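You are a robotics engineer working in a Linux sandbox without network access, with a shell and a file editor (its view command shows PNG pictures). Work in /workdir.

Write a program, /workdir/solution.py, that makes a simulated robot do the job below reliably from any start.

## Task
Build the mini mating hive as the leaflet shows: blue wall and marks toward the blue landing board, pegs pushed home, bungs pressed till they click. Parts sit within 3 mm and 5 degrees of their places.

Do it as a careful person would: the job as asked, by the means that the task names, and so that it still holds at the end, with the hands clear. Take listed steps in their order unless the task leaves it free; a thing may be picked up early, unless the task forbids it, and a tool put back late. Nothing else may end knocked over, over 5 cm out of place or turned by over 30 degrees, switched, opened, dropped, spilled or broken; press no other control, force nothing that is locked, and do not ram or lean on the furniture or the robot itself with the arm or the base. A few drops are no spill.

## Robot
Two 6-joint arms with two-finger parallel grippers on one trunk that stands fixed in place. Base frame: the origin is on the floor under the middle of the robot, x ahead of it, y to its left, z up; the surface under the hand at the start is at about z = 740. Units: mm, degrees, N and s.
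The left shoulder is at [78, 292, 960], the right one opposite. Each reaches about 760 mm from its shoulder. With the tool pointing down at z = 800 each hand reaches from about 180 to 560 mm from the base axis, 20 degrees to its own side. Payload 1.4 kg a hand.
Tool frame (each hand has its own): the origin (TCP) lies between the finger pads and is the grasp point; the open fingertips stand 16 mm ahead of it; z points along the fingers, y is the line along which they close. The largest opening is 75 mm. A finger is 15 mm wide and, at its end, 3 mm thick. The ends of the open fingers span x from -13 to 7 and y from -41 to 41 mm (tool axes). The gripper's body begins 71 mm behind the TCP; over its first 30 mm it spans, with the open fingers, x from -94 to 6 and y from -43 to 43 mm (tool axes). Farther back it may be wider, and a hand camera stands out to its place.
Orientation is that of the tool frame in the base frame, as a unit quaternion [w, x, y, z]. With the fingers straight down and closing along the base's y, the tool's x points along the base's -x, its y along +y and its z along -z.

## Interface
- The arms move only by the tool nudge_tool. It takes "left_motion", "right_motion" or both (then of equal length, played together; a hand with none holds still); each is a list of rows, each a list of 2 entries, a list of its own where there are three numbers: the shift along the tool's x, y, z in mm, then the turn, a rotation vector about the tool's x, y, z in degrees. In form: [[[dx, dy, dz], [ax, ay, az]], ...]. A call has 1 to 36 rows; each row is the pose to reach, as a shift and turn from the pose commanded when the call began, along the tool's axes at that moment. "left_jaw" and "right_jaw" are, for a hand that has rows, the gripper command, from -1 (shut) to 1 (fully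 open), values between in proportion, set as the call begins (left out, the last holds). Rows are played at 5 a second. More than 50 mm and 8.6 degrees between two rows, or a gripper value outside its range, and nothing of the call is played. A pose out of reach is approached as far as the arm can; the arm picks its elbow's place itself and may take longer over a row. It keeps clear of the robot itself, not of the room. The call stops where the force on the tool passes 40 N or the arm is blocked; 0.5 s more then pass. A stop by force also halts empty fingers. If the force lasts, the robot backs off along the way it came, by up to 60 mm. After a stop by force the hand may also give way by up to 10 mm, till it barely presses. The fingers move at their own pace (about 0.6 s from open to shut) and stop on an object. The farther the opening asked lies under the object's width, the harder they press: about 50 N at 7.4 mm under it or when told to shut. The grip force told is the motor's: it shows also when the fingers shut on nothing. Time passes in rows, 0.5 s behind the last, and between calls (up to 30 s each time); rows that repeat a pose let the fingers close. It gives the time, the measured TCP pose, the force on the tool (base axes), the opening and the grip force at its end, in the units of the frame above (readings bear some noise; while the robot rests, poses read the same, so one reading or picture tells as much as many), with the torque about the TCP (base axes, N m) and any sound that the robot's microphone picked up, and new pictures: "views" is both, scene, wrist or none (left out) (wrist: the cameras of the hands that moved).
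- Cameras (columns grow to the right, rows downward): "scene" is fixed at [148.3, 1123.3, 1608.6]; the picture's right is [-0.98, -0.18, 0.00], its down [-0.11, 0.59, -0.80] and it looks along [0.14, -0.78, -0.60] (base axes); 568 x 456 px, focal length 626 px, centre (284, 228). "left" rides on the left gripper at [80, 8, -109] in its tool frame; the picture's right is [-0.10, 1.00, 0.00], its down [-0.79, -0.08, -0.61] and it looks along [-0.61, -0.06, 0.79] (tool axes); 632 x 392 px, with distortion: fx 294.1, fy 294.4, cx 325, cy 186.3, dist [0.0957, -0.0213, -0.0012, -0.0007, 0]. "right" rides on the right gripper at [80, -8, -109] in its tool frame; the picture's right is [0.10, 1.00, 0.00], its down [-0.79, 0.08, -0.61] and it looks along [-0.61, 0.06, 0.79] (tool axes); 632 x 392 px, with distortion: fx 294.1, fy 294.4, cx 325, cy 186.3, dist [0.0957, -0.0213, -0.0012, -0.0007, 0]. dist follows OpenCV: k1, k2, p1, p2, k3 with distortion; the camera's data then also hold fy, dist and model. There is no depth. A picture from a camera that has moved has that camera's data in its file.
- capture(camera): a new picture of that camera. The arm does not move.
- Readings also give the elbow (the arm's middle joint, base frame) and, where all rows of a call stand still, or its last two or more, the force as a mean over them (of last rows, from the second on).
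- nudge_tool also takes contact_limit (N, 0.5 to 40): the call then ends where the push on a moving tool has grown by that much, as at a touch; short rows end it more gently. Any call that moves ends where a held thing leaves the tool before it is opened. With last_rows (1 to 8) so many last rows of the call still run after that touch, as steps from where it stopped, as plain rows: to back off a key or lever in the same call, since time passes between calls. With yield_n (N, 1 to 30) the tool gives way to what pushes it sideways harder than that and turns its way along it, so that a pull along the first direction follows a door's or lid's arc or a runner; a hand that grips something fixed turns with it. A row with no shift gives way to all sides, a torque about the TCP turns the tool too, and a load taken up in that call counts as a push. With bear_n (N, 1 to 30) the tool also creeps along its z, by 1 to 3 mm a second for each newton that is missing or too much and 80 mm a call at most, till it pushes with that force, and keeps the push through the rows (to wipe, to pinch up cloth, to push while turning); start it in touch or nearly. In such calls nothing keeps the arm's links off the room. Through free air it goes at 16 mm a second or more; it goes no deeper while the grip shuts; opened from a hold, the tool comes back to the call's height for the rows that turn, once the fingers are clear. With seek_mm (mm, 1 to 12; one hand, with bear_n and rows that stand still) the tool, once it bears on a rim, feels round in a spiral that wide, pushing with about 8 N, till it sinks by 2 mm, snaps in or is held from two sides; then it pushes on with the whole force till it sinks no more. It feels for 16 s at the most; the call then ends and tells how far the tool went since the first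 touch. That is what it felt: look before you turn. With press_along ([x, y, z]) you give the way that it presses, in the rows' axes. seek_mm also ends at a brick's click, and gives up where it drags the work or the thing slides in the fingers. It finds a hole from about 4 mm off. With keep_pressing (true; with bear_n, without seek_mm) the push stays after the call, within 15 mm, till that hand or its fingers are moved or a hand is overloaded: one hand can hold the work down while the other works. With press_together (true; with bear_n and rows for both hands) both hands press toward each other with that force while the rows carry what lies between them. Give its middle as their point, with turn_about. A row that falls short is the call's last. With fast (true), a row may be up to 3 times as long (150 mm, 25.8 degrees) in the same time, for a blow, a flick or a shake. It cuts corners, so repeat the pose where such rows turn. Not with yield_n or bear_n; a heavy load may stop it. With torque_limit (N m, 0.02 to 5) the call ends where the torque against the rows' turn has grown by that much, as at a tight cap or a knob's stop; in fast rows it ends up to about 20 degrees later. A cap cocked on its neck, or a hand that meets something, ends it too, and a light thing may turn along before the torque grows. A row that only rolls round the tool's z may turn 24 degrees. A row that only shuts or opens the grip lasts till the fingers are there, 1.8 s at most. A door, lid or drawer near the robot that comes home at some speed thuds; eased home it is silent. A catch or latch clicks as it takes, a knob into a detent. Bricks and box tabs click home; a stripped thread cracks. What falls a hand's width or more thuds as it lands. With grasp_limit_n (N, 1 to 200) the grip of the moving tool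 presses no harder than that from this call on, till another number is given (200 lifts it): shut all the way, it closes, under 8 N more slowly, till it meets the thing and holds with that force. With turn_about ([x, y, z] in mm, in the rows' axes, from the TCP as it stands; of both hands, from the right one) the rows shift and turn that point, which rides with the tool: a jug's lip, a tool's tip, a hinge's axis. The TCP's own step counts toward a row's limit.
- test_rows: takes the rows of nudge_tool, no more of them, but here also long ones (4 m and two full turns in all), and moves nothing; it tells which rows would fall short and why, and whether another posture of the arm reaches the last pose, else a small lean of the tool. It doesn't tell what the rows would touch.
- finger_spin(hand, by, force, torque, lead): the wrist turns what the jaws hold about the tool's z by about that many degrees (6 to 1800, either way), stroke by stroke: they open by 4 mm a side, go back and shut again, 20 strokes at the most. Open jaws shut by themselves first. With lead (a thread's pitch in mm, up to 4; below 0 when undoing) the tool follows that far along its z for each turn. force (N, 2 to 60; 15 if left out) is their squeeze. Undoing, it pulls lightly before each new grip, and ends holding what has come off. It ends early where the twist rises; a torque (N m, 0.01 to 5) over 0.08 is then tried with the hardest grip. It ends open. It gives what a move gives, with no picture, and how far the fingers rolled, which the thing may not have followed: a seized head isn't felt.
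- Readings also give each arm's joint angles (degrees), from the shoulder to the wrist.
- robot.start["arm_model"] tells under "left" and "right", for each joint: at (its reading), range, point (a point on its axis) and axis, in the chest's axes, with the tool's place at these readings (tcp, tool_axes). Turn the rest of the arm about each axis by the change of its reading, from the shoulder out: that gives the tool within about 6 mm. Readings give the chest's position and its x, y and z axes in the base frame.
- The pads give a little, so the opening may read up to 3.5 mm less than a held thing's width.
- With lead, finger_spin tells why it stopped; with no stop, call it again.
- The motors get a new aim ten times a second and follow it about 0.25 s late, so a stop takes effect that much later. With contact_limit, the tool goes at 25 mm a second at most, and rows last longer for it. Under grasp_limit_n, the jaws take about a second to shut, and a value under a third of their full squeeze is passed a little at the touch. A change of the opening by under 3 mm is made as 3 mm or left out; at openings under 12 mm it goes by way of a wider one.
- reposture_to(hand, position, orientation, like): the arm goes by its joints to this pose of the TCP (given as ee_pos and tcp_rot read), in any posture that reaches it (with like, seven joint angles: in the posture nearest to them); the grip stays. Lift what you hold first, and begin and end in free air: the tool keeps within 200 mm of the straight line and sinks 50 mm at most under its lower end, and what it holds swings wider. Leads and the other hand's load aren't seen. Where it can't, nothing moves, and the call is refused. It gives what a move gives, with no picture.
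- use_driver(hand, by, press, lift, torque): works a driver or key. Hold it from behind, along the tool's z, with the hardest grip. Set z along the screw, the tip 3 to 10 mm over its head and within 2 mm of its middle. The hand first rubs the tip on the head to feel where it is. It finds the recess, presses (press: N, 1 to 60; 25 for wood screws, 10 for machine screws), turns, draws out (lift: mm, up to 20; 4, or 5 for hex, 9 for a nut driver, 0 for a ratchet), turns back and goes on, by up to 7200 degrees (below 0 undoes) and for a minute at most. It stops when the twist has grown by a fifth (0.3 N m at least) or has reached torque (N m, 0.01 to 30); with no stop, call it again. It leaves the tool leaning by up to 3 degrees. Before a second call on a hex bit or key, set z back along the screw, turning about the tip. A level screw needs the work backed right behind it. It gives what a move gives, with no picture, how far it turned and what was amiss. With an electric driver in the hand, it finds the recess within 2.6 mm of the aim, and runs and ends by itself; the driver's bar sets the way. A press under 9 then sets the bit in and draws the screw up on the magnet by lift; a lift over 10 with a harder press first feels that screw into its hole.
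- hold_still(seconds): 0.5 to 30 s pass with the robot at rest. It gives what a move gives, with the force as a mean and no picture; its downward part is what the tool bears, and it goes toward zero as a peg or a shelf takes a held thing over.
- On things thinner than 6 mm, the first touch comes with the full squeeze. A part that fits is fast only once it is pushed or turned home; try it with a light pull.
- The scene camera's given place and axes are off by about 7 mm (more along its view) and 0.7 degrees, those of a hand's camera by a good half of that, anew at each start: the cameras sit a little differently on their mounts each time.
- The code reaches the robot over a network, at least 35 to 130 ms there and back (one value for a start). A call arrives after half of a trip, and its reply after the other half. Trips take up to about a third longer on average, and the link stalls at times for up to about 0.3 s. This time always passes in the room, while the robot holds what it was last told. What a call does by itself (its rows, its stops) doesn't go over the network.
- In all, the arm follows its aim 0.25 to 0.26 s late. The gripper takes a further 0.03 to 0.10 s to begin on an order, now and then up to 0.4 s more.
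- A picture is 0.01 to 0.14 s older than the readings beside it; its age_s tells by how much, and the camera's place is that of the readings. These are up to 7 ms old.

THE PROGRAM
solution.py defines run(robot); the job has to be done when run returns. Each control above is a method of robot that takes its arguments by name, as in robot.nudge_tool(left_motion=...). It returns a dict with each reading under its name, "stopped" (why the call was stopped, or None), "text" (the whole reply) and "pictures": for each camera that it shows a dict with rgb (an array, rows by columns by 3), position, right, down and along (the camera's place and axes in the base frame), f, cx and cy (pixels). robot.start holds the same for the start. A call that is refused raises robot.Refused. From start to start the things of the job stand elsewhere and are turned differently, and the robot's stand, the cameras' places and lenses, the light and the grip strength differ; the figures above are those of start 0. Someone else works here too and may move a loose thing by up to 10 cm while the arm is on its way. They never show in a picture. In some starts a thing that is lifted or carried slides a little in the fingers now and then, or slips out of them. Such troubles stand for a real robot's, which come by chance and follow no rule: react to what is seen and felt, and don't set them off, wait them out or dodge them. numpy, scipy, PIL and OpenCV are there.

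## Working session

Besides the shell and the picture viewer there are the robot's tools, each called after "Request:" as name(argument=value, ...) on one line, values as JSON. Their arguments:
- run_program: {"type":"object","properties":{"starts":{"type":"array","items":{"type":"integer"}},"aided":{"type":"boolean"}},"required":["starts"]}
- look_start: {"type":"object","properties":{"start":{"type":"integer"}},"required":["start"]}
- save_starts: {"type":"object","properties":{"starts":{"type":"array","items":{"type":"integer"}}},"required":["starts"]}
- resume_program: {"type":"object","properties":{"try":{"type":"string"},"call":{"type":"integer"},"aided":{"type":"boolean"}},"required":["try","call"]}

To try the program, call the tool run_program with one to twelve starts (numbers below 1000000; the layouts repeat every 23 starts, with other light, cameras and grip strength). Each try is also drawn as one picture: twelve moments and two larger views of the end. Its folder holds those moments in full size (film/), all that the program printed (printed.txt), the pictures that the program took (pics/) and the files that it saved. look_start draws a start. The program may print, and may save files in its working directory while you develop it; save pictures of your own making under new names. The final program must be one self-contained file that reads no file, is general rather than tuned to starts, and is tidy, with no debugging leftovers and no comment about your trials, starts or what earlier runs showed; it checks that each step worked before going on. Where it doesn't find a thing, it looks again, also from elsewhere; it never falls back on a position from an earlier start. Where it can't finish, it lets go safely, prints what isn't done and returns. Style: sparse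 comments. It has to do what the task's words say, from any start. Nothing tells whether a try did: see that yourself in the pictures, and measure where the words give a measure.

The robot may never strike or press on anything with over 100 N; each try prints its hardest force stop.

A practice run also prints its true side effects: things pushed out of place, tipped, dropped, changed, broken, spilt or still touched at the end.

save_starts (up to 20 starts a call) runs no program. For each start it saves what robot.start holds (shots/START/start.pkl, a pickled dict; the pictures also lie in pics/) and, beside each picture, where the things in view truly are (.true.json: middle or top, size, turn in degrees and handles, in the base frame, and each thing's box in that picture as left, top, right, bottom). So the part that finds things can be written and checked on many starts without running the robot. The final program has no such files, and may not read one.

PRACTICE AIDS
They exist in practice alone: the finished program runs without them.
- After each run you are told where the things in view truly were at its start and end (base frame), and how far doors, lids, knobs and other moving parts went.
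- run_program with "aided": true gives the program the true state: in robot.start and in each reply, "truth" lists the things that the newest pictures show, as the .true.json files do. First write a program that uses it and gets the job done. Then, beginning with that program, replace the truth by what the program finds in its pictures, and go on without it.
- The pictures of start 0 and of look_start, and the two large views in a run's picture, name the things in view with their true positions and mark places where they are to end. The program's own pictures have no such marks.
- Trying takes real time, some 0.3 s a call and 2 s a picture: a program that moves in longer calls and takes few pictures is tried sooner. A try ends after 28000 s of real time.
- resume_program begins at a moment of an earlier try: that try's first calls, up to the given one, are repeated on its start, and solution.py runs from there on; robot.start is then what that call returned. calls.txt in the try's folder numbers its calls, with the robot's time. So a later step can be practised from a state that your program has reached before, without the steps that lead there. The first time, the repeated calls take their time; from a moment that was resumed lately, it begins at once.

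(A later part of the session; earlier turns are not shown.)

```bash
cd /workdir && cat src/i_site.py src/j_route.py
```

```text
# ---------------------------------------------------------------- the table: moving over it and looking at it

def facing(yaw=0, pitch=0, roll=0):
    """A tool orientation: straight down, then raised by pitch toward the heading yaw and rolled about its own axis."""
    return rz(yaw) @ ry(-pitch) @ DOWN @ rz(roll)


# x, y, heading and pitch of the left hand; the right hand takes the mirror images
OVERVIEW = [(380, 120, 0, 0), (460, 120, 90, 0), (260, -60, 30, 0), (370, -30, -25, 18), (260, 240, 30, 0), (260, 360, -30, 0),
            (420, 480, -60, 0), (460, 480, -90, 0), (460, 360, -60, 0), (500, 240, -120, 0)]
LOOKOUTS = np.array([pose(R=facing(yaw, pitch, roll)) @ backed(distance) for yaw in range(-150, 151, 25) for distance in (85, 130, 185, 250)
                     for pitch, roll in [(0, 0), *itertools.product((25, 50, 70), (-45, 0, 45))]])
SURE, LIKELY = .62, .45


class Site:
    def __init__(self, robot):
        self.robot, self.world = robot, World()
        self.hands = [Hand(self.world, name, robot) for name in ("left", "right")]
        self.room, self.leaflet, self.floor, self.wall_rack, self.frame_rack, self.small_rack = (Body(self.world, *entry, loose=False) for entry in (
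            ("room", room_shape(rect(-800, 2400, -2400, 2400))), ("leaflet", leaflet_shape()), ("floor", floor_shape()),
            ("wall rack", rack_shape(85, 12.5, 33.2, 5, (38, 52, 4, 10, 43))), ("frame rack", rack_shape(60, 19, 38, 4, (40, 52, 9, 15, 34))),
            ("small rack", small_rack_shape())))
        self.parts = [Body(self.world, name, shape) for name, shape, count in (
            ("blue wall", end_wall_shape(BLUE), 1), ("green wall", end_wall_shape(GREEN), 1), ("partition", partition_shape(), 1),
            ("long wall", long_wall_shape(), 2), ("frame", frame_shape(), 4), ("lid", lid_shape(), 1), ("cover", cover_shape(), 1),
            ("cup", cup_shape(), 1), ("ladder", ladder_shape(), 1), ("screen", screen_shape(), 1), ("yellow slide", slide_shape(YELLOW), 1),
            ("white slide", slide_shape(WHITE), 1), ("bung", bung_shape(), 2), ("peg", peg_shape(), 2)) for _ in range(count)]
        self.fitted, self.certainty, self.outline, self.samples = self.world.bodies[2:], {}, None, {}
        self.room.reset(np.eye(4), np.zeros(6))

    def named(self, name):
        return [part for part in self.parts if part.name == name]

    def other(self, hand):
        return self.hands[hand is self.hands[0]]

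    def obstacles(self, *without):
        return joined([placed(b.T, b.shape.blocks) for b in self.world.bodies if b.known and b not in without and b.parent not in self.hands])

    def travel(self, hand, T, opening=None, corridor=()):
        """Takes a hand to a pose. An empty other hand makes way if it blocks the path, or the corridor to be used next."""
        hand.regain_track()
        other, goal = self.other(hand), hand.angles_for(T)
        if not np.isfinite(goal).all():
            raise Trouble("a pose is out of reach")
        widest = max(hand.opening, opening or 0)
        crowded = clearance(hand.boxes(np.array([goal, *corridor]), widest), other.boxes(other.q)).min() < 20
        for make_way in (crowded, True):
            if make_way and not other.load:
                self.park(other)
            obstacles = joined([self.obstacles(), other.boxes(other.q)])
            path = find_path(hand.side, hand.q, goal, lambda q: clearance(hand.boxes(q, widest), obstacles))
            if path is not None:
                return hand.follow(path, opening)
        raise Trouble(f"no free way for the {hand.name} arm")

    def park(self, hand):
        hand.regain_track()
        other = self.other(hand)
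        obstacles = joined([self.obstacles(), other.boxes(other.q)])
        path = find_path(hand.side, hand.q, hand.angles_for(pose([230, 560 * hand.side, 1010], facing(55 * hand.side))), lambda q: clearance(hand.boxes(q), obstacles))
        if path is None:
            raise Trouble(f"the {hand.name} arm cannot make way")
        hand.follow(path)

    def photograph(self, *hands):
        reply = self.robot.nudge_tool(views="wrist", **{hand.name + "_motion": [[[0, 0, 0], [0, 0, 0]]] for hand in hands})
        hands[0].take_in(reply)
        return [View(reply["pictures"][hand.name], hand, [h.posture for h in self.hands]) for hand in hands]

    def study(self, views):
        """Refines all that is known. Gives for each body the share of its edges that was found, None if it did not show."""
        found, shown = collections.Counter(), collections.Counter()
        for view in views:
            self.world.recall(view)
            for body, (share, count) in self.world.observe(view.arm, view, self.fitted).items():
                found[body] += share * count
                shown[body] += count
        self.world.recall()
        say("   see", "".join(v.arm.name[0] for v in views), " ".join(f"{short(b)}:{found[b] / shown[b] * 100:.0f}/{shown[b]}" for b in shown if shown[b] >= 8))  #dev
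        return {body: found[body] / shown[body] if shown[body] >= 12 else None for body in self.fitted}

    def look(self, *hands):
        return self.study(self.photograph(*hands))

    def lookout(self, hands, scenery, seen_from, avoid=()):
        """The hand and its pose that show most of the first of these (shape, pose) from a new side, keeping off some boxes."""
        centre, best = apply(scenery[0][1], scenery[0][0].centre), (0, None, None)
        obstacles, Ts = joined([self.obstacles(), *avoid]), pose(centre) @ LOOKOUTS
        for hand in hands:
            q, eyes, view = hand.angles_for(Ts), Ts @ hand.mount(), self.samples[hand]
            toward = eyes[:, :3, 3] - centre
            distance = norm(toward, axis=1)
            novelty = cdist(toward / distance[:, None], [unit(point - centre) for point in seen_from] + [-UP]).min(1).clip(0, 1)
            merit = np.nan_to_num(novelty / (2 + strain(q)) / (900 + norm((q - hand.q) * MM_PER_DEGREE, axis=1)))
            usable = np.flatnonzero(merit)
            usable = usable[clearance(hand.boxes(q[usable]), obstacles) > 25]
            for k in usable[np.argsort(-(merit / distance * rng.uniform(.6, 1, len(merit)))[usable])[:12]]:
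                eye = inv(eyes[k])
                items = [(shape, eye @ T) for shape, T in scenery + [(hand.shape, Ts[k])] if shape is scenery[0][0] or view.may_show(shape, eye @ T)]
                best = max(best, (merit[k] * len(view.edges(items, [0], eye[:3, 2], 6.)[0]), hand, Ts[k]), key=lambda entry: entry[0])
        return best[1:]

    def scenery(self, *without):
        return [(b.shape, b.T) for b in self.world.bodies if b.known and b not in without]

    def look_round(self, part, count):
        """Pictures from several sides of where a part was last known to be."""
        views, places = [], []
        for _ in range(count):
            holders = [hand for hand in self.hands if hand.load]
            hand, T = self.lookout([h for h in self.hands if not h.load], [(part.shape, part.T)] + self.scenery(part) + [(h.shape, h.T) for h in holders],
                                   places + [h.camera()[:3, 3] for h in holders], [h.boxes(h.q) for h in holders])
            if hand:
                self.travel(hand, T)
                views += self.photograph(hand)
                places.append(hand.camera()[:3, 3])
        return views

    def look_over(self):
        """Pictures of the whole table."""
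        views = []
        for hand in [h for h in self.hands if not h.load]:
            self.park(self.other(hand))
            for x, y, yaw, pitch in OVERVIEW:
                T = pose([x, y * hand.side, 965], facing(yaw * hand.side, pitch))
                q = hand.angles_for(T[None])
                if np.isfinite(q).all() and clearance(hand.boxes(q), self.obstacles())[0] > 15:
                    self.travel(hand, T)
                    views += self.photograph(hand)
        return views

    def calibrate(self, view):
        """Ties a hand's camera to the floor of the hive, if the view shows it."""
        world, floor, before = self.world, self.floor, self.world.snapshot()
        found = Finder(world, [view], [floor]).search([(floor.shape, np.eye(4))], np.array([150, -300, 755.]), (800, 500, 755),
                                                      ON_TABLE @ pose(R=rz(-90)), 8., turn=60)
        for _, T in distinct(found, floor.shape, 3):
            if not floor.known:
                floor.reset(T, LYING * [99, 99, 0, 0, 0, 30])
            world.constrain(adjoint(inv(floor.T)) @ (floor.jacobian() - view.arm.jacobian(True)), untwist(inv(floor.T) @ T), [7, 7, 40, 9, 9, 3])
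            if world.observe(view.arm, view, [floor]).get(floor, [0])[0] > .7:
                return True
            world.restore(before)
        return False

    def search(self, body, views, around=None, usual=None, **hints):
        """Looks for a body in these views, all over the table or around a point."""
        low = np.r_[np.maximum(self.outline.min(0) - 30, (100, -650)), TABLE_Z + 1]
        high = np.r_[np.minimum(self.outline.max(0), (860, 720)), TABLE_Z + (105 if body.shape.radius < 70 and not self.floor_built() else 175)]
        if around is not None:
            low[:2], high[:2] = around[:2] - 115 - body.shape.radius, around[:2] + 115 + body.shape.radius
        self.certainty[body] = locate(self.world, body, views, low, high, usual, **hints)
        self.world.recall()
        say("  search", body.name, round(self.certainty[body], 2), around is not None, body.T[:3, 3].round(), rotvec(body.T[:3, :3]).round())  #dev
        return self.certainty[body] > LIKELY

    def floor_built(self):
        return any(part.parent is self.floor for part in self.parts)

    def survey(self):
        for hand in self.hands:
            self.samples[hand] = View(self.robot.start["pictures"][hand.name])
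            self.world.find_fingers(hand, self.samples[hand])
        self.take_stock(self.look_over())

    def take_stock(self, views):
        world = self.world
        for hand in self.hands:
            middle = self.floor.T[:3, 3] if self.floor.known else [440, 80, TABLE_Z]
            if not any(self.calibrate(view) for view in best_views(world, middle, views) if view.arm is hand):
                raise Trouble("the floor of the hive was not found")
        self.study(best_views(world, self.floor.T[:3, 3], views)[:8])
        self.outline = Finder(world, views).table_outline()
        self.room.shape = room_shape(self.outline)
        self.search(self.wall_rack, views, None, ON_TABLE, contents=[(wall, pose([0, 33.2 * k, 10])) for k, wall in enumerate(self.parts[:5])])
        self.search(self.frame_rack, views, None, ON_TABLE, contents=[(frame, pose([0, 38 * k, 10])) for k, frame in enumerate(self.named("frame"))])
        for part in self.named("lid") + self.named("cover"):
            self.search(part, views, None, ON_TABLE)
        self.study(views)
        found = Finder(world, views).search([(self.leaflet.shape, np.eye(4))], np.array([self.floor.T[0, 3] + 60, -650, 725]), np.array([1000, 720, 830]),
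                                            ON_TABLE @ pose(R=rz(-90) @ rx(-33)), 8., turn=25)
        world.restore(max(trials(world, [(self.leaflet, np.eye(4))], distinct(found, self.leaflet.shape, 4), views, LYING * 3), key=lambda result: result[0])[2])
        for body in self.parts[11:14] + [self.small_rack]:
            self.search(body, views, None, ON_TABLE)
        for slide, y in zip(self.parts[14:16], (-20, 26)):
            self.search(slide, views, likely=[self.small_rack.T @ pose([0, y, 10], rz(a)) for a in HALF_TURN])
        for part in self.parts[16:]:
            self.search(part, views)
        for part in self.parts[9:]:
            if self.certainty[part] < .55:
                self.search(part, views, None, None if part.shape.radius < 55 else ON_TABLE, likely=[part.T])
        self.study(views)

    def find(self, part):
        """Looks for a part again: close to where it was, then all over the table."""
        say(" find", part.name)  #dev
        last = part.T
        part.reset(last, LOOSE * 3)
        usual = pose([0, 0, last[2, 3]], last[:3, :3])
        views = self.look_round(part, 4)
        part.known = False
        self.study(views)
        if self.search(part, views, apply(last, part.shape.centre), usual, likely=[last]):
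            return
        part.known = False
        more = self.look_over()
        self.study(more)
        if not self.search(part, views + more, None, usual):
            part.known = False
            raise Trouble(f"the {part.name} was not found")

# ---------------------------------------------------------------- choosing how a part gets to its seat

# pose: in the floor's frame; gates: distances from it at which the part can catch; slack: how far it may be off there, along and across the hive;
# hosts: the parts it fits into; shy, dip: how short and how tilted a snug part lands; way: the way out; drops: heights from which it slides home
Seat = collections.namedtuple("Seat", "name pose gates slack hosts shy dip way drops clicks", defaults=((), (1.5, 1.5), (), (0, 0), (0, 0), UP, (0,), False))
SIDES, ENDS = ("long wall",), ("blue wall", "green wall")
SEATS = [Seat("screen", pose([-24, 0, 10]), [5], (1, 1), shy=(2.5, 2.5), dip=(2.5, 3.5)),
         *[Seat("long wall", pose([0, y, 1]), [14], (1.5, .5), shy=(0, 1.5), dip=(0, 4)) for y in (60, -60)],
         Seat("blue wall", pose([-102.5, 0, 15], rz(-90)), [100, 50], (1.6, 1.3), SIDES),
         Seat("green wall", pose([102.5, 0, 15], rz(90)), [100, 50], (1.6, 1.3), SIDES),
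         Seat("partition", pose([54.5, 0, 15], rz(90)), [100, 50], (1.6, 1.3), SIDES),
         Seat("cup", pose([78.5, 0, 10], rz(90)), [128, 105, 5], (1.2, 1.1)),
         Seat("ladder", pose([78.5, 0, 13.5], rz(90)), [126, 95], (.9, 1.2), ("cup",)),
         *[Seat("frame", pose([x, 0, 38.5], rz(90)), [78, 13], (1.3, 1), SIDES) for x in NOTCHES],
         Seat("yellow slide", pose([-107.5, 0, 15], rz(-90)), [50], (.6, 2), ENDS[:1], drops=(0, 14, 28)),
         Seat("white slide", pose([107.5, 0, 15], rz(90)), [50], (.6, 2), ENDS[1:], drops=(0, 14, 28)),
         Seat("cover", pose([0, 0, 115]), [23], (1, 1.5), ENDS, (1.8, 0), (-.6, 0)),
         Seat("lid", pose([0, 0, 118]), [20], (1, 1), ENDS, (1.8, 0), (-.6, 0)),
         *[Seat("peg", pose([105 * s, 0, 123], rz(90 + 90 * s)), [23.5], (1, 1.2), (end,), way=np.array([s, 0, 0])) for s, end in zip((-1, 1), ENDS)],
         *[Seat("bung", pose([x, y, 138]), [12], (1.1, 1.1), ("cover",), clicks=True) for x, y in COLLARS]]
Grasp = collections.namedtuple("Grasp", "pose width lean", defaults=(0,))
Move = collections.namedtuple("Move", "cost grasp kind details", defaults=(np.inf, None, None, None))
DETOUR = 6.


def cheapest(moves):
    return min([Move(), *moves], key=lambda move: move.cost)


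def leaning(angle):
    """A far part is pinched with the hand leaning out; it swings square in the fingers once it is free."""
    return pose([0, 0, 10], rx(angle)) @ pose([0, 0, -10])


def draw(costs, count, replace=False):
    """Indices of cheap entries, with some dearer ones among them."""
    if replace:
        chance = np.exp(costs.min() - costs)
        return rng.choice(len(costs), count, p=chance / chance.sum())
    return np.argsort(costs + rng.uniform(0, 2, len(costs)))[:min(count, np.isfinite(costs).sum())]


def way_out(shape, T, way, obstacles):
    """The shift that takes a part at this pose clear of its surroundings."""
    shifts = np.arange(20, 160, 5.)[:, None] * way + 15 * UP * (1 - way[2])
    return shifts[np.argmax(clearance(placed(np.array([pose(shift) @ T for shift in shifts]), shape.blocks), obstacles, 12) > 11)]


@functools.lru_cache(None)
def meeting_poses(hand):
    Ts = np.tile(np.eye(4), (6000, 1, 1))
    Ts[:, :3, 3] = rng.uniform([270, -200, 880], [460, 200, 1010], (len(Ts), 3))
    Ts[:, :3, :3] = Rotation.from_euler("ZYZ", rng.uniform([-130, 80, -180], [130, 180, 180], (len(Ts), 3)), degrees=True).as_matrix()
    return Ts[strain(hand.angles_for(Ts)) < 1.5]


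class Planner:
    """Weighs three moves for a held part: to its seat, to the other hand, or down on the table for a new grasp."""

    def __init__(self, site, part, seat, unfilled):
        self.site, self.part, self.shape, floor = site, part, part.shape, site.floor.T
        self.poses, self.widths, self.costs = grasps_of(part.shape)
        planned = [placed(floor @ s.pose, site.named(s.name)[0].shape.blocks) for s in unfilled]
        self.obstacles = site.obstacles(part)
        self.at_seat = joined([self.obstacles] + planned[:[s is seat for s in unfilled].index(True)])
        self.at_end = joined([self.obstacles] + planned)
        self.endings = list(itertools.product(seat.drops, part.shape.turns))
        self.goals = np.array([floor @ pose(seat.way * drop) @ seat.pose @ turn for drop, turn in self.endings])
        self.out = way_out(part.shape, floor @ seat.pose, floor[:3, :3] @ seat.way, self.at_seat)
        self.seating = {hand: self.costs + self.seat_costs(hand, self.poses, self.widths)[0] for hand in site.hands}

    def seat_costs(self, hand, poses, widths):
        drops = np.array([drop for drop, _ in self.endings])
        return hold_costs(hand, self.goals, poses, widths, self.out - drops.max() * UP, self.at_seat, drops / 14)

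    def pick_costs(self, hand, T, obstacles, lean=0, chosen=slice(None)):
        return hold_costs(hand, T @ self.shape.turns, self.poses[chosen] @ leaning(lean), self.widths[chosen] + abs(lean) / 4,
                          way_out(self.shape, T, UP, obstacles), obstacles)

    def first_move(self, aside=False):
        """The hand and the move that begins with the best grasp on the lying part."""
        best = Move()
        for lean in (0, 8, -8, 14, -14, 20, -20, 26, -26, 32, -32):
            extra = abs(lean) / 5 + 2 * bool(lean)
            if best.cost < extra + 3:
                break
            options = []
            for hand in self.site.hands:
                costs, turns = self.pick_costs(hand, self.part.T, self.obstacles, lean)
                options.append((hand, costs + extra, turns))
            for detours in (False, True)[aside:]:
                for hand, costs, turns in options:
                    if detours and best.cost > (costs + self.costs).min() + DETOUR + 2:
                        move = self.detour(hand, self.poses, self.widths, costs + self.costs, aside)
                    else:
                        total = costs + self.seating[hand] + (np.inf if aside else 0)
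                        move = Move(total.min(), total.argmin(), "seat")
                    if move.cost < best.cost:
                        k = move.grasp
                        best = move._replace(grasp=Grasp(self.shape.turns[turns[k]] @ self.poses[k], self.widths[k], lean), details=hand)
        return best

    def next_move(self, hand, aside=False):
        """What a hand does best with the part as it now holds it."""
        poses, widths = inv(self.part.local)[None], np.array([hand.width])
        (cost,), (ending,) = self.seat_costs(hand, poses, widths)
        direct = Move(np.inf if aside else cost, 0, "seat", self.endings[ending])
        return direct if direct.cost < DETOUR + 2 else cheapest([direct, self.detour(hand, poses, widths, np.zeros(1), aside)])

    def detour(self, hand, poses, widths, spent, aside):
        return cheapest([self.laying(hand, poses, widths, spent), Move() if aside else self.passing(hand, poses, widths, spent)])

    def passing(self, giver, poses, widths, spent):
        taker = self.site.other(giver)
        if not np.isfinite(spent.min() + self.seating[taker].min()):
            return Move()
        i, j, k = np.unique([draw(spent / 2, 2500, True), draw(self.seating[taker] / 2, 2500, True), rng.integers(len(self.shape.turns), size=2500)], axis=1)
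        between, room = inv(poses[i]) @ self.shape.turns[k] @ self.poses[j], np.full(len(i), 8.)
        room[between[:, 2, 2] > .95 - .5 * (norm(between[:, :3, 3], axis=1) < 70)] = 0
        for width in np.unique(widths[i]):
            for giver_back, taker_back in ((0, 0), (0, 20), (20, 0), (0, HOVER), (HOVER, 0)):
                alive = np.flatnonzero((room > 2.5) & (widths[i] == width))
                room[alive] = np.minimum(room[alive], clearance(hand_boxes(between[alive] @ backed(taker_back), self.widths[j[alive]] + FINGER_PLAY),
                                                                hand_boxes(backed(giver_back), width + FINGER_PLAY), 20) - 5 * (giver_back + taker_back > 20))
        pair_costs = np.where(room > 2.5, spent[i] + self.seating[taker][j] + 8 / np.maximum(room, 1) - 1, np.inf)
        pairs, Ts = draw(pair_costs, 50), meeting_poses(giver)
        over_hive = np.maximum(1.5 - norm(Ts[:, :2, 3] - self.site.floor.T[:2, 3], axis=1) / 150, 0)
        costs = strain(giver.angles_for(Ts)) + strain(giver.angles_for(Ts @ backed(HOVER))) / 3 + (Ts[:, 2, 3] - 880) / 150 + over_hive
        costs = costs + pair_costs[pairs, None] + reach_costs(taker, (Ts[:, None] @ between[pairs]), self.widths[j[pairs]], 0 * UP).T
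        for n, m in zip(*np.unravel_index(draw(costs.ravel() * 4, 60), costs.shape)):
            p, T = pairs[n], Ts[m]
            giving = arm_boxes(giver, giver.angles_for(np.array([T, T @ backed(HOVER)])), widths[i[p]] + FINGER_PLAY)
            taking = arm_boxes(taker, taker.angles_for(np.array([T @ between[p] @ backed(d) for d in (0, HOVER)])), self.widths[j[p]] + FINGER_PLAY)
            load = placed((T @ inv(poses[i[p]]))[None], self.shape.blocks)
            links_only = [(boxes[0][0, -3:], boxes[1][0, -3:]) for boxes in (giving, taking)]
            if min(clearance(boxes, self.obstacles).min() for boxes in (giving, taking, load)) > 22 and min(
                    clearance(taking, links_only[0]).min(), clearance(giving, links_only[1]).min(), clearance(load, joined(links_only))[0]) > 12:
                return Move(costs[n, m] + DETOUR - 1, i[p], "pass", (T, Grasp(self.shape.turns[k[p]] @ self.poses[j[p]], self.widths[j[p]])))
        return Move()

    def layings(self):
        """Poses on free parts of the table, and an estimate of the cost of going on from each."""
        shape, outline = self.shape, self.site.outline.astype(np.float32)
        spots = np.array([pose([x, y, 0]) for x in range(240, 541, 20) for y in range(-500, 501, 20)
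                          if cv2.pointPolygonTest(outline, (x, y), True) > shape.radius + 15])
        free = clearance(placed(spots, extent(0, 0, 0, 0, 880, TABLE_Z + 2)[None]), [part[part_top(self.at_end) > TABLE_Z + 1] for part in self.at_end], 150)
        merit, chosen = np.minimum(free - shape.radius, 75) - norm(abs(spots[:, :2, 3]) - [330, 150], axis=1) / 8, []
        for k in np.argsort(-merit):
            if free[k] > min(shape.radius, 50) + 12 and len(chosen) < 6 and all(norm(spots[k] - spots[c]) > 90 for c in chosen):
                chosen.append(k)
        entries = [(spots[c] @ pose(R=rz(yaw)) @ rest, 15 / tip + (merit.max() - merit[c]) / 60)
                   for c in chosen for rest, tip in shape.rests if tip > 13 for yaw in np.arange(0, 360, 30) + rng.uniform(0, 30)]
        Ts, costs = np.reshape([T for T, _ in entries], (-1, 4, 4)), np.array([cost for _, cost in entries])
        roomy = clearance(placed(pose(10 * UP) @ Ts, shape.blocks), self.at_end) > 8
        Ts, costs, onward = Ts[roomy], costs[roomy], np.full(roomy.sum(), 3 * DETOUR)
        for hand, turn in itertools.product(self.site.hands, shape.turns[::max(len(shape.turns) // 2, 1)]):
            k = draw(self.seating[hand], 70)
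            onward = np.minimum(onward, (reach_costs(hand, (Ts @ turn)[:, None] @ self.poses[k], self.widths[k], 25 * UP) + self.seating[hand][k]).min(1, initial=np.inf))
        return Ts, costs, onward

    def laying(self, hand, poses, widths, spent):
        (Ts, costs, onward), chosen, moves = self.layings, draw(spent, 50), []
        if not len(chosen) or not len(Ts):
            return Move()
        table = reach_costs(hand, Ts[:, None] @ poses[chosen], widths[chosen], 25 * UP) + spent[chosen] + costs[:, None]
        n, k = np.unravel_index(draw(3 * (table + onward[:, None]).ravel(), 400), table.shape)
        here = table[n, k]
        k = chosen[k]
        here += crowding(hand, Ts[n] @ poses[k], widths[k], 25 * UP, self.obstacles)
        order = draw(3 * (here + onward[n]), 400)
        for m in order[np.sort(np.unique(n[order], return_index=True)[1])][:10]:
            if here[m] + onward[n[m]] + DETOUR + .5 < cheapest(moves).cost:
                later = 3 * DETOUR
                for next_hand in self.site.hands:
                    some = draw(self.seating[next_hand], 150)
                    later = min(later, (self.pick_costs(next_hand, Ts[n[m]], self.at_end, 0, some)[0] + self.seating[next_hand][some]).min(initial=np.inf))
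                moves.append(Move(here[m] + later + DETOUR, k[m], "lay", Ts[n[m]]))
        return cheapest(moves)


def part_top(boxes):
    return boxes[0][:, 2, 3] + (abs(boxes[0][:, 2, :3]) * boxes[1]).sum(1)
```

```bash
cd /workdir && cat src/k_fit.py src/l_job.py src/t13.py
```

```text
# ---------------------------------------------------------------- fitting a held part

PRELOAD = 2.2


class Fitting:
    """Leads a held part to a seat on a base. A place is an offset from the seat in the base's axes; a dip lowers the +x and +y sides."""

    def __init__(self, site, hand, base, seat):
        self.site, self.hand, self.part, self.base, self.seat, self.eyes = site, hand, hand.load, base, seat, [hand]
        corners = self.part.shape.vertices
        heights = apply(seat.pose, corners)[:, 2]
        self.foot = corners[heights < heights.min() + 4.5]
        self.middle = (self.foot.min(0) + self.foot.max(0)) / 2

    def goal(self, place=np.zeros(3), dip=(0, 0)):
        pivot = pose(apply(self.seat.pose, self.middle))
        return self.base.T @ pose(place + self.site.host_offset(self.seat)) @ pivot @ pose(R=rot([-dip[1], dip[0], 0])) @ inv(pivot) @ self.seat.pose

    def tool(self, *where):
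        return self.goal(*where) @ inv(self.part.local)

    def places(self, points, T=None):
        return (apply(self.part.T if T is None else T, points) - apply(self.goal(), points)) @ self.base.T[:3, :3]

    def level(self):
        return self.places(self.foot)[:, 2].max()

    def contact(self):
        """The lowest point of the foot, in the tool's frame."""
        return apply(self.part.local, np.average(self.foot, 0, np.exp(-self.foot @ self.part.T[2, :3])))

    def report(self, word):  #dev
        say("   " + word, round(self.level(), 1), self.places(self.middle).round(1), rotvec(self.base.T[:3, :3].T @ self.part.T[:3, :3] @ self.seat.pose[:3, :3].T).round(1), "F", self.hand.reply[self.hand.name + "_wrist_force"], "floor", self.site.floor.T[:2, 3].round(1))  #dev

    def come_down(self, place, dip, points, beyond):
        """Lines the part up just above a place. Gives the postures in which the shoulder alone takes it there and beyond."""
        hand = self.hand
        place = place - self.places(self.foot, self.goal(dip=dip))[:, 2].min() * UP
        hand.glide(self.tool(place + STANDOFF * UP, dip), free=self.level() > max(self.seat.gates, default=0) + 9 and place[2] >= max(self.seat.gates, default=0))
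        for _ in range(3):
            self.site.check_load(hand, *self.eyes)
            self.report("line")  #dev
            before = hand.link
            step = hand.aim(apply(self.part.local, points), apply(self.goal(place, dip), points), self.base.T[:3, :3].T,
                            np.r_[self.seat.slack, 1.5], hand.angles_for(self.tool(place, dip)), beyond)
            if abs(hand.link - before).max() < .15:
                break
        return hand.link + np.outer([.3, .65, 1, 1], step)

    def land(self, place, dip, points):
        self.hand.drive(self.come_down(place, dip, points, 5))
        for _ in range(3):
            self.report("land")  #dev
            if self.places(self.foot)[:, 2].min() < place[2] + .6:
                break
            self.hand.bear(self.contact(), -PRELOAD * UP)

    def sweep(self, way, end, caught=-np.inf):
        """Slides the landed part along a way until it is at the end, is held up or has dropped in."""
        pull, direction = .6, self.base.T[:3, :3] @ way
        for _ in range(8):
            before = self.places(self.middle) @ way
            if before > end or self.level() < caught or pull > 2.2:
                break
            self.hand.bear(self.contact(), pull * direction - PRELOAD * UP, 3 * direction)
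            self.report(f"sweep {way[:2]} {pull:.1f}")  #dev
            pull += .5 * (self.places(self.middle) @ way < before + 1.2)

    def enter(self, gate):
        """Passes a gate: straight, or by landing short of the opening and sliding across it."""
        hand, seat = self.hand, self.seat
        points = self.foot if gate == seat.gates[0] else self.part.shape.vertices
        for attempt in range(6):
            shy = np.array(seat.shy) if any(seat.shy) else 2.5 * (np.argsort(np.argsort(seat.slack)) == attempt % 3 - 1)
            signs = np.array([hand.rises(self.contact(), way) for way in self.base.T[:3, :2].T]) * (-1) ** (attempt // 3)
            if shy.any():
                self.land(np.r_[-signs * shy, gate], signs * seat.dip, points)
                for axis in np.flatnonzero(shy):
                    self.sweep(signs[axis] * np.eye(3)[axis], 2, gate - 3)
                hand.glide(self.tool(np.r_[1.5 * signs * (shy > 0), max(gate - 7, -2)]), free=False)
            else:
                arc = self.come_down(gate * UP, (0, 0), points, 1.5)
                hand.drive(np.vstack([arc, hand.line(arc[-1], self.tool(max(gate - 7, -2) * UP))]))
            self.report(f"ENTER {self.part.name} {gate} try {attempt} {'ok' if self.level() < gate - 2.5 else 'no'}")  #dev
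            if self.level() < gate - 2.5:
                return
            hand.glide(pose(3 * UP) @ hand.T, free=False)
        raise Trouble(f"the {self.part.name} does not go in")

    def lower(self, stop):
        hand, seat = self.hand, self.seat
        for depth in (1.5, 5):
            if self.level() > stop + 1:
                hand.glide(self.tool((stop - depth) * UP), free=False)
                self.report("lowered")  #dev
        hand.clicked = False
        for force in range(4, 33 if seat.clicks else 9, 4):
            if hand.clicked or self.level() < stop + 1.5 and not seat.clicks:
                break
            hand.bear(apply(self.part.local, self.middle), -force * UP)
            self.report(f"pressed {force}")  #dev
        if self.level() > stop + 2.5:
            raise Trouble(f"the {self.part.name} is stuck")

    def slide_in(self):
        """Lands a peg's tip just before its hole and slides it in as far as it goes easily."""
        inward, (gate,) = -self.seat.way, self.seat.gates
        for _ in range(4):
            self.land(-(gate + 2) * inward, 2 * inward, self.foot)
            self.sweep(inward, 4 - gate)
            for short in (11, 4):
                if self.places(self.middle) @ inward > 2 - gate:
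                    self.hand.glide(self.tool(-short * inward - UP), free=False)
                    self.report("slid")  #dev
            if self.places(self.middle) @ inward > 9 - gate:
                return
            self.hand.glide(self.tool(-(gate + 3) * inward + .5 * UP), free=False)
        raise Trouble("the peg does not go in")

    def run(self, stop=0.):
        site, hand, part, base, seat = self.site, self.hand, self.part, self.base, self.seat
        hover = pose(way_out(part.shape, self.goal(), base.T[:3, :3] @ seat.way, site.obstacles(part))) @ self.goal()
        site.travel(hand, hover @ inv(part.local))
        say("   q", hand.name, hand.link.round())  #dev
        part.loosen(SLIP * 2, hand.T)
        if seat.gates:
            base.loosen(LYING * 2)
            first, halfway, last = (self.goal(height * seat.way) for height in (seat.gates[0] + 3, seat.gates[0] / 2, stop))
            self.eyes = site.post_watcher(hand, part, np.array([first, hover, halfway, last]))
        site.check_load(hand, *self.eyes)
        if seat.way[2]:
            for gate in seat.gates:
                self.enter(gate)
            self.lower(stop)
        else:
            self.slide_in()
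        left_at = self.goal() if seat.way[2] else part.T
        hand.relax()
        hand.set_jaw(hand.width + FINGER_PLAY)
        hand.carry(None)
        part.reset(left_at, [1.2, 1.2, 1 + stop / 4, 1, 1, 1.5], base)
        hand.glide(hand.T @ backed(HOVER))
        base.loosen(LYING * bool(seat.gates))
        site.confirm(part, *self.eyes)

# ---------------------------------------------------------------- the job

SLIP = np.array([1, .05, 1, .1, 1.5, .1])


class Builder(Site):
    def __init__(self, robot):
        super().__init__(robot)
        self.unfilled, self.seated = list(SEATS), {}

    def holder(self, part):
        return next((hand for hand in self.hands if hand.load is part), None)

    def confirm(self, part, *eyes):
        share = self.look(*eyes)[part]
        if share is not None and share < LIKELY:
            raise Mislaid(part)

    def reach(self, hand, aim, opening, part, eyes):
        """Brings the open fingers round a part; aim gives the tool's pose as the part is now thought to lie."""
        giver = self.holder(part)
        self.travel(hand, aim() @ backed(HOVER), opening, hand.angles_for(np.array([aim(), pose(60 * UP) @ aim()])))
        part.loosen(SLIP, giver.T) if giver else (self.floor if part.parent is self.floor else part).loosen(LOOSE * .5)
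        self.confirm(part, *eyes)
        for _ in range(3):
            hand.glide(aim() @ backed(28))
            self.confirm(part, *eyes)
            for _ in range(3):
                hand.glide(aim())
                miss = untwist(inv(aim()) @ hand.T)
                say("   at grasp", miss.round(1))  #dev
                if norm(miss[:3]) < 1.7 and norm(miss[3:]) < 1.5 or miss[2] < -5:
                    break
            if norm(miss[:3]) < 3.5:
                return
        hand.glide(aim() @ backed(HOVER), free=False)
        raise Mislaid(part)

    def grasp(self, hand, part, grasp):
        """Closes a hand on a part that lies somewhere or is held by the other hand."""
        def aim():
            return part.T @ grasp.pose @ leaning(grasp.lean)

        giver = self.holder(part)
        self.reach(hand, aim, grasp.width + abs(grasp.lean) / 4 + FINGER_PLAY, part, [hand, giver] if giver else [hand])
        hand.set_jaw(0, grasp_limit_n=7 if grasp.lean else 200)
        say("   width", hand.opening, grasp.width, hand.reply[hand.name + "_gripper_force"])  #dev
        if not -4.5 < hand.opening - grasp.width < 3.5 + abs(grasp.lean) / 3:
            self.release(hand, grasp.width)
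            raise Mislaid(part)
        if giver:
            giver.carry(None)
        hand.carry(part, grasp.width)
        in_tool = untwist(inv(aim()) @ hand.T) * [1, 0, 1, 0, 1, 0]
        part.reset(hand.T @ inv(grasp.pose @ twist(in_tool)), [.8, .3, .8, .8, 1.2, .6], hand, hand.T)
        if giver:
            self.release(giver, giver.width)

    def release(self, hand, width):
        hand.relax()
        hand.set_jaw(width + FINGER_PLAY, grasp_limit_n=200)
        hand.glide(hand.T @ backed(HOVER))

    def pick(self, hand, part, grasp):
        out, rack = way_out(part.shape, part.T, UP, self.obstacles(part)), part.parent
        self.grasp(hand, part, grasp)
        hand.glide(pose(out) @ hand.T, free=False)
        if grasp.lean:
            hand.set_jaw(0, grasp_limit_n=200)
            say("   width", hand.opening)  #dev
        if rack:
            rack.loosen(LYING * 1.5)
        part.loosen(SLIP * 2 + [0, 0, 0, abs(grasp.lean) / 8, 0, 0], hand.T)
        self.check_load(hand, hand)

    def check_load(self, hand, *eyes):
        """Looks how the part sits in the fingers, and from the side if it has shifted."""
        part = hand.load
        part.loosen(SLIP / 2, hand.T)
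        views = self.photograph(*eyes)
        share = self.study(views)[part]
        say("   in hand", untwist(part.local).round(1))  #dev
        if share is not None and share < LIKELY:
            slips = [hand.T @ pose([0, 0, z], ry(a)) @ part.local for a in range(-24, 25, 8) for z in (0, 7)]
            views += self.look_round(part, 2)
            found = self.search(part, views, apply(part.T, part.shape.centre), likely=slips)
            if not found or clearance(placed(part.T[None], part.shape.blocks), hand_boxes(hand.T, hand.opening))[0] > 3:
                hand.carry(None)
                hand.set_jaw(hand.width + FINGER_PLAY)
                raise Mislaid(part)
            part.attach(hand)

    def post_watcher(self, hand, part, poses):
        """Takes the other hand to where it sees the part at the first of these poses and is clear of all of them."""
        other, tools = self.other(hand), poses @ inv(part.local)
        q = hand.angles_for(np.concatenate([tools, tools @ backed(HOVER)]))
        boxes = hand.boxes(np.vstack([q[np.isfinite(q).all(1)], hand.q]))
        scenery = [(part.shape, poses[0]), (hand.shape, tools[0])] + self.scenery(part)
        _, T = self.lookout([other], scenery, [(tools[0] @ hand.mount())[:3, 3]], [(boxes[0].reshape(-1, 4, 4), boxes[1].reshape(-1, 3))])
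        if T is None:
            self.park(other)
            return [hand]
        self.travel(other, T)
        return [other, hand]

    def pinch_home(self, peg, seat):
        """Squeezes a peg's head against the tongue that it goes through."""
        def tongue():
            return self.floor.T @ pose(self.host_offset(seat)) @ seat.pose

        width = 5 - apply(inv(tongue()) @ peg.T, [-15.5, 0, 0])[0]
        poses = np.array([pose([5 - width / 2, 0, 7.3 + 6 * abs(np.sin(tilt * RAD))], rz(turn) @ ry(tilt) @ DOWN) @ backed(16)
                          for turn in (90, -90) for tilt in range(-45, 46, 15)])
        costs = np.array([hold_costs(hand, tongue()[None], poses, np.full(len(poses), width), 0 * UP, self.obstacles(peg))[0] + 3 + 3 * poses[:, 2, 2]
                          for hand in self.hands])
        if not np.isfinite(costs.min()):
            raise Trouble("the peg cannot be pinched")
        hand, chosen = self.hands[costs.min(1).argmin()], poses[costs.min(0).argmin()]
        self.reach(hand, lambda: tongue() @ chosen, width + FINGER_PLAY, peg, [hand])
        hand.set_jaw(0, grasp_limit_n=200)
        hand.set_jaw(0)
        span = hand.opening
        say("   pinched", round(width, 1), span)  #dev
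        peg.reset(tongue() @ pose([min(20 - span, 0), 0, 0]), [1, 1, 1, 1, 1, 1.5], self.floor)
        self.release(hand, span)
        self.confirm(peg, hand)

    def host_offset(self, seat):
        """How far the parts that a seat fits into stand off their own places, at its mouth."""
        mouth = seat.pose[:3, 3] + max(seat.gates, default=0) * seat.way
        shifts = [apply(part.local @ inv(home), mouth) - mouth for part, home in self.seated.items() if part.name in seat.hosts]
        return np.mean(shifts, 0) * [1, 1, 0] if shifts else np.zeros(3)

    def nearest_home(self, part, seat):
        homes = seat.pose @ part.shape.turns
        return homes[np.trace(inv(self.floor.T @ homes) @ part.T, axis1=1, axis2=2).argmax()]

    def deviation(self, part, seat):
        """How far a part is from a seat: the shift of its middle, and its turn."""
        T = inv(self.floor.T @ self.nearest_home(part, seat)) @ part.T
        turn = rotvec(T[:3, :3])
        return norm(apply(T, part.shape.centre) - part.shape.centre), norm(turn[:2] if len(part.shape.turns) > 2 else turn)

    def advance(self, part, seat, aside=False):
        """Takes a part one stage toward its seat, or out of the way. Tells whether it is there."""
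        planner, hand = Planner(self, part, seat, self.unfilled), self.holder(part)
        if not hand:
            move = planner.first_move(aside)
            if not move.kind:
                raise Trouble(f"the {part.name} cannot be grasped")
            hand = move.details
            say(" pick", part.name, hand.name, move.kind, round(move.cost, 1), "lean", move.grasp.lean, "w", move.grasp.width, untwist(move.grasp.pose).round())  #dev
            self.pick(hand, part, move.grasp)
        move = planner.next_move(hand, aside)
        say(" move", part.name, hand.name, move.kind, round(move.cost, 1))  #dev
        if move.kind == "seat":
            drop, turn = move.details
            Fitting(self, hand, self.floor, seat._replace(pose=seat.pose @ turn)).run(drop)
            if part.name == "peg":
                self.pinch_home(part, seat)
        elif move.kind == "lay":
            Fitting(self, hand, self.room, Seat(part.name, move.details)).run()
        elif move.kind == "pass":
            self.travel(hand, move.details[0])
            self.grasp(self.other(hand), part, move.details[1])
        else:
            raise Trouble(f"there is no place for the {part.name}")
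        return move.kind == ("lay" if aside else "seat")

    def recover(self, trouble):
        say(" TROUBLE", repr(trouble))  #dev
        for hand in self.hands:
            part = hand.load
            if part and (hand.opening < hand.width - 4.5 or hand.dropped):
                hand.carry(None)
                part.attach(None)
                hand.set_jaw(hand.width + FINGER_PLAY)
                trouble = Mislaid(part)
            elif part:
                hand.glide(pose(way_out(part.shape, part.T, UP, self.obstacles(part))) @ hand.T, free=False)
        if isinstance(trouble, Mislaid):
            self.find(trouble.part)

    def choose(self, seat):
        """Of like parts, the one in a hand, or the one that is easiest to seat."""
        parts = [part for part in self.named(seat.name) if part not in self.seated]
        if len(parts) == 1 or any(map(self.holder, parts)):
            return max(parts, key=lambda part: bool(self.holder(part)))
        return min(parts, key=lambda part: norm(part.T[:2, 3]))

    def bring(self, part, seat, aside=False):
        trouble = None
        for _ in range(8):
            try:
                if trouble:
                    self.recover(trouble)
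                trouble = None
                if self.certainty.get(part, 1) < .7 and not self.holder(part):
                    self.find(part)
                    self.certainty[part] = 1
                if self.advance(part, seat, aside):
                    say(" deviation", np.round(self.deviation(part, seat), 1), untwist(inv(self.floor.T @ seat.pose) @ part.T).round(1))  #dev
                    if aside or np.less(self.deviation(part, seat), (2.2, 3.5)).all():
                        return
            except Trouble as new:
                trouble = new
        raise Trouble(f"the {part.name} could not be fitted ({trouble})")

    def in_the_way(self, part, seat):
        """Whether a small part lies on the hive's floor or on another part, or would be out of reach beside the walls."""
        planner = Planner(self, part, seat, self.unfilled)
        boxes = placed(part.T[None], part.shape.blocks)
        others = [b for b in self.parts + [self.floor] if b is not part and b.known]
        if clearance(boxes, joined([placed(b.T, b.shape.blocks) for b in others]))[0] < 4:
            return True
        now, later = (min(planner.pick_costs(hand, part.T, obstacles)[0].min() for hand in self.hands) for obstacles in (planner.obstacles, planner.at_seat))
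        return later > now + 3

    def clear_site(self):
        for part in self.parts[:13:-1]:
            seat = next(s for s in SEATS if s.name == part.name)
            if self.in_the_way(part, seat):
                say("aside", part.name)  #dev
                self.bring(part, seat, True)

    def fill(self, seat):
        part = self.choose(seat)
        self.bring(part, seat)
        self.seated[part] = self.nearest_home(part, self.unfilled.pop(0))

SKIP = ()
def dev_build(B):
    if len(B.unfilled) == len(SEATS):
        try: B.clear_site()
        except Trouble as e: say("FAIL clear", e)
        checkpoint(B)
    failed = []
    while B.unfilled:
        seat = B.unfilled[0]
        if seat.name in SKIP:
            B.unfilled.pop(0); continue
        try:
            B.fill(seat); say("DONE", seat.name); checkpoint(B)
        except Trouble as e:
            say("FAIL", seat.name, e); failed.append(seat.name)
            if "wall" in seat.name or len(failed) > 3: break
            for h in B.hands:
                if h.load:
                    try: B.recover(None); B.bring(h.load, seat, True)
                    except Trouble as e: say("FAIL aside", e); return failed
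            B.unfilled.pop(0)
    return failed
def run(robot):
    B = Builder(Logged(robot)); failed = None
    try:
        if robot.start["t"] > 5: resume(B)
        else: B.survey(); checkpoint(B)
        failed = dev_build(B)
    except Exception as e:
        say(traceback.format_exc()); print(repr(e))
    print("seated", len(B.seated), "failed", failed, "cpu", round(time.process_time()))
```

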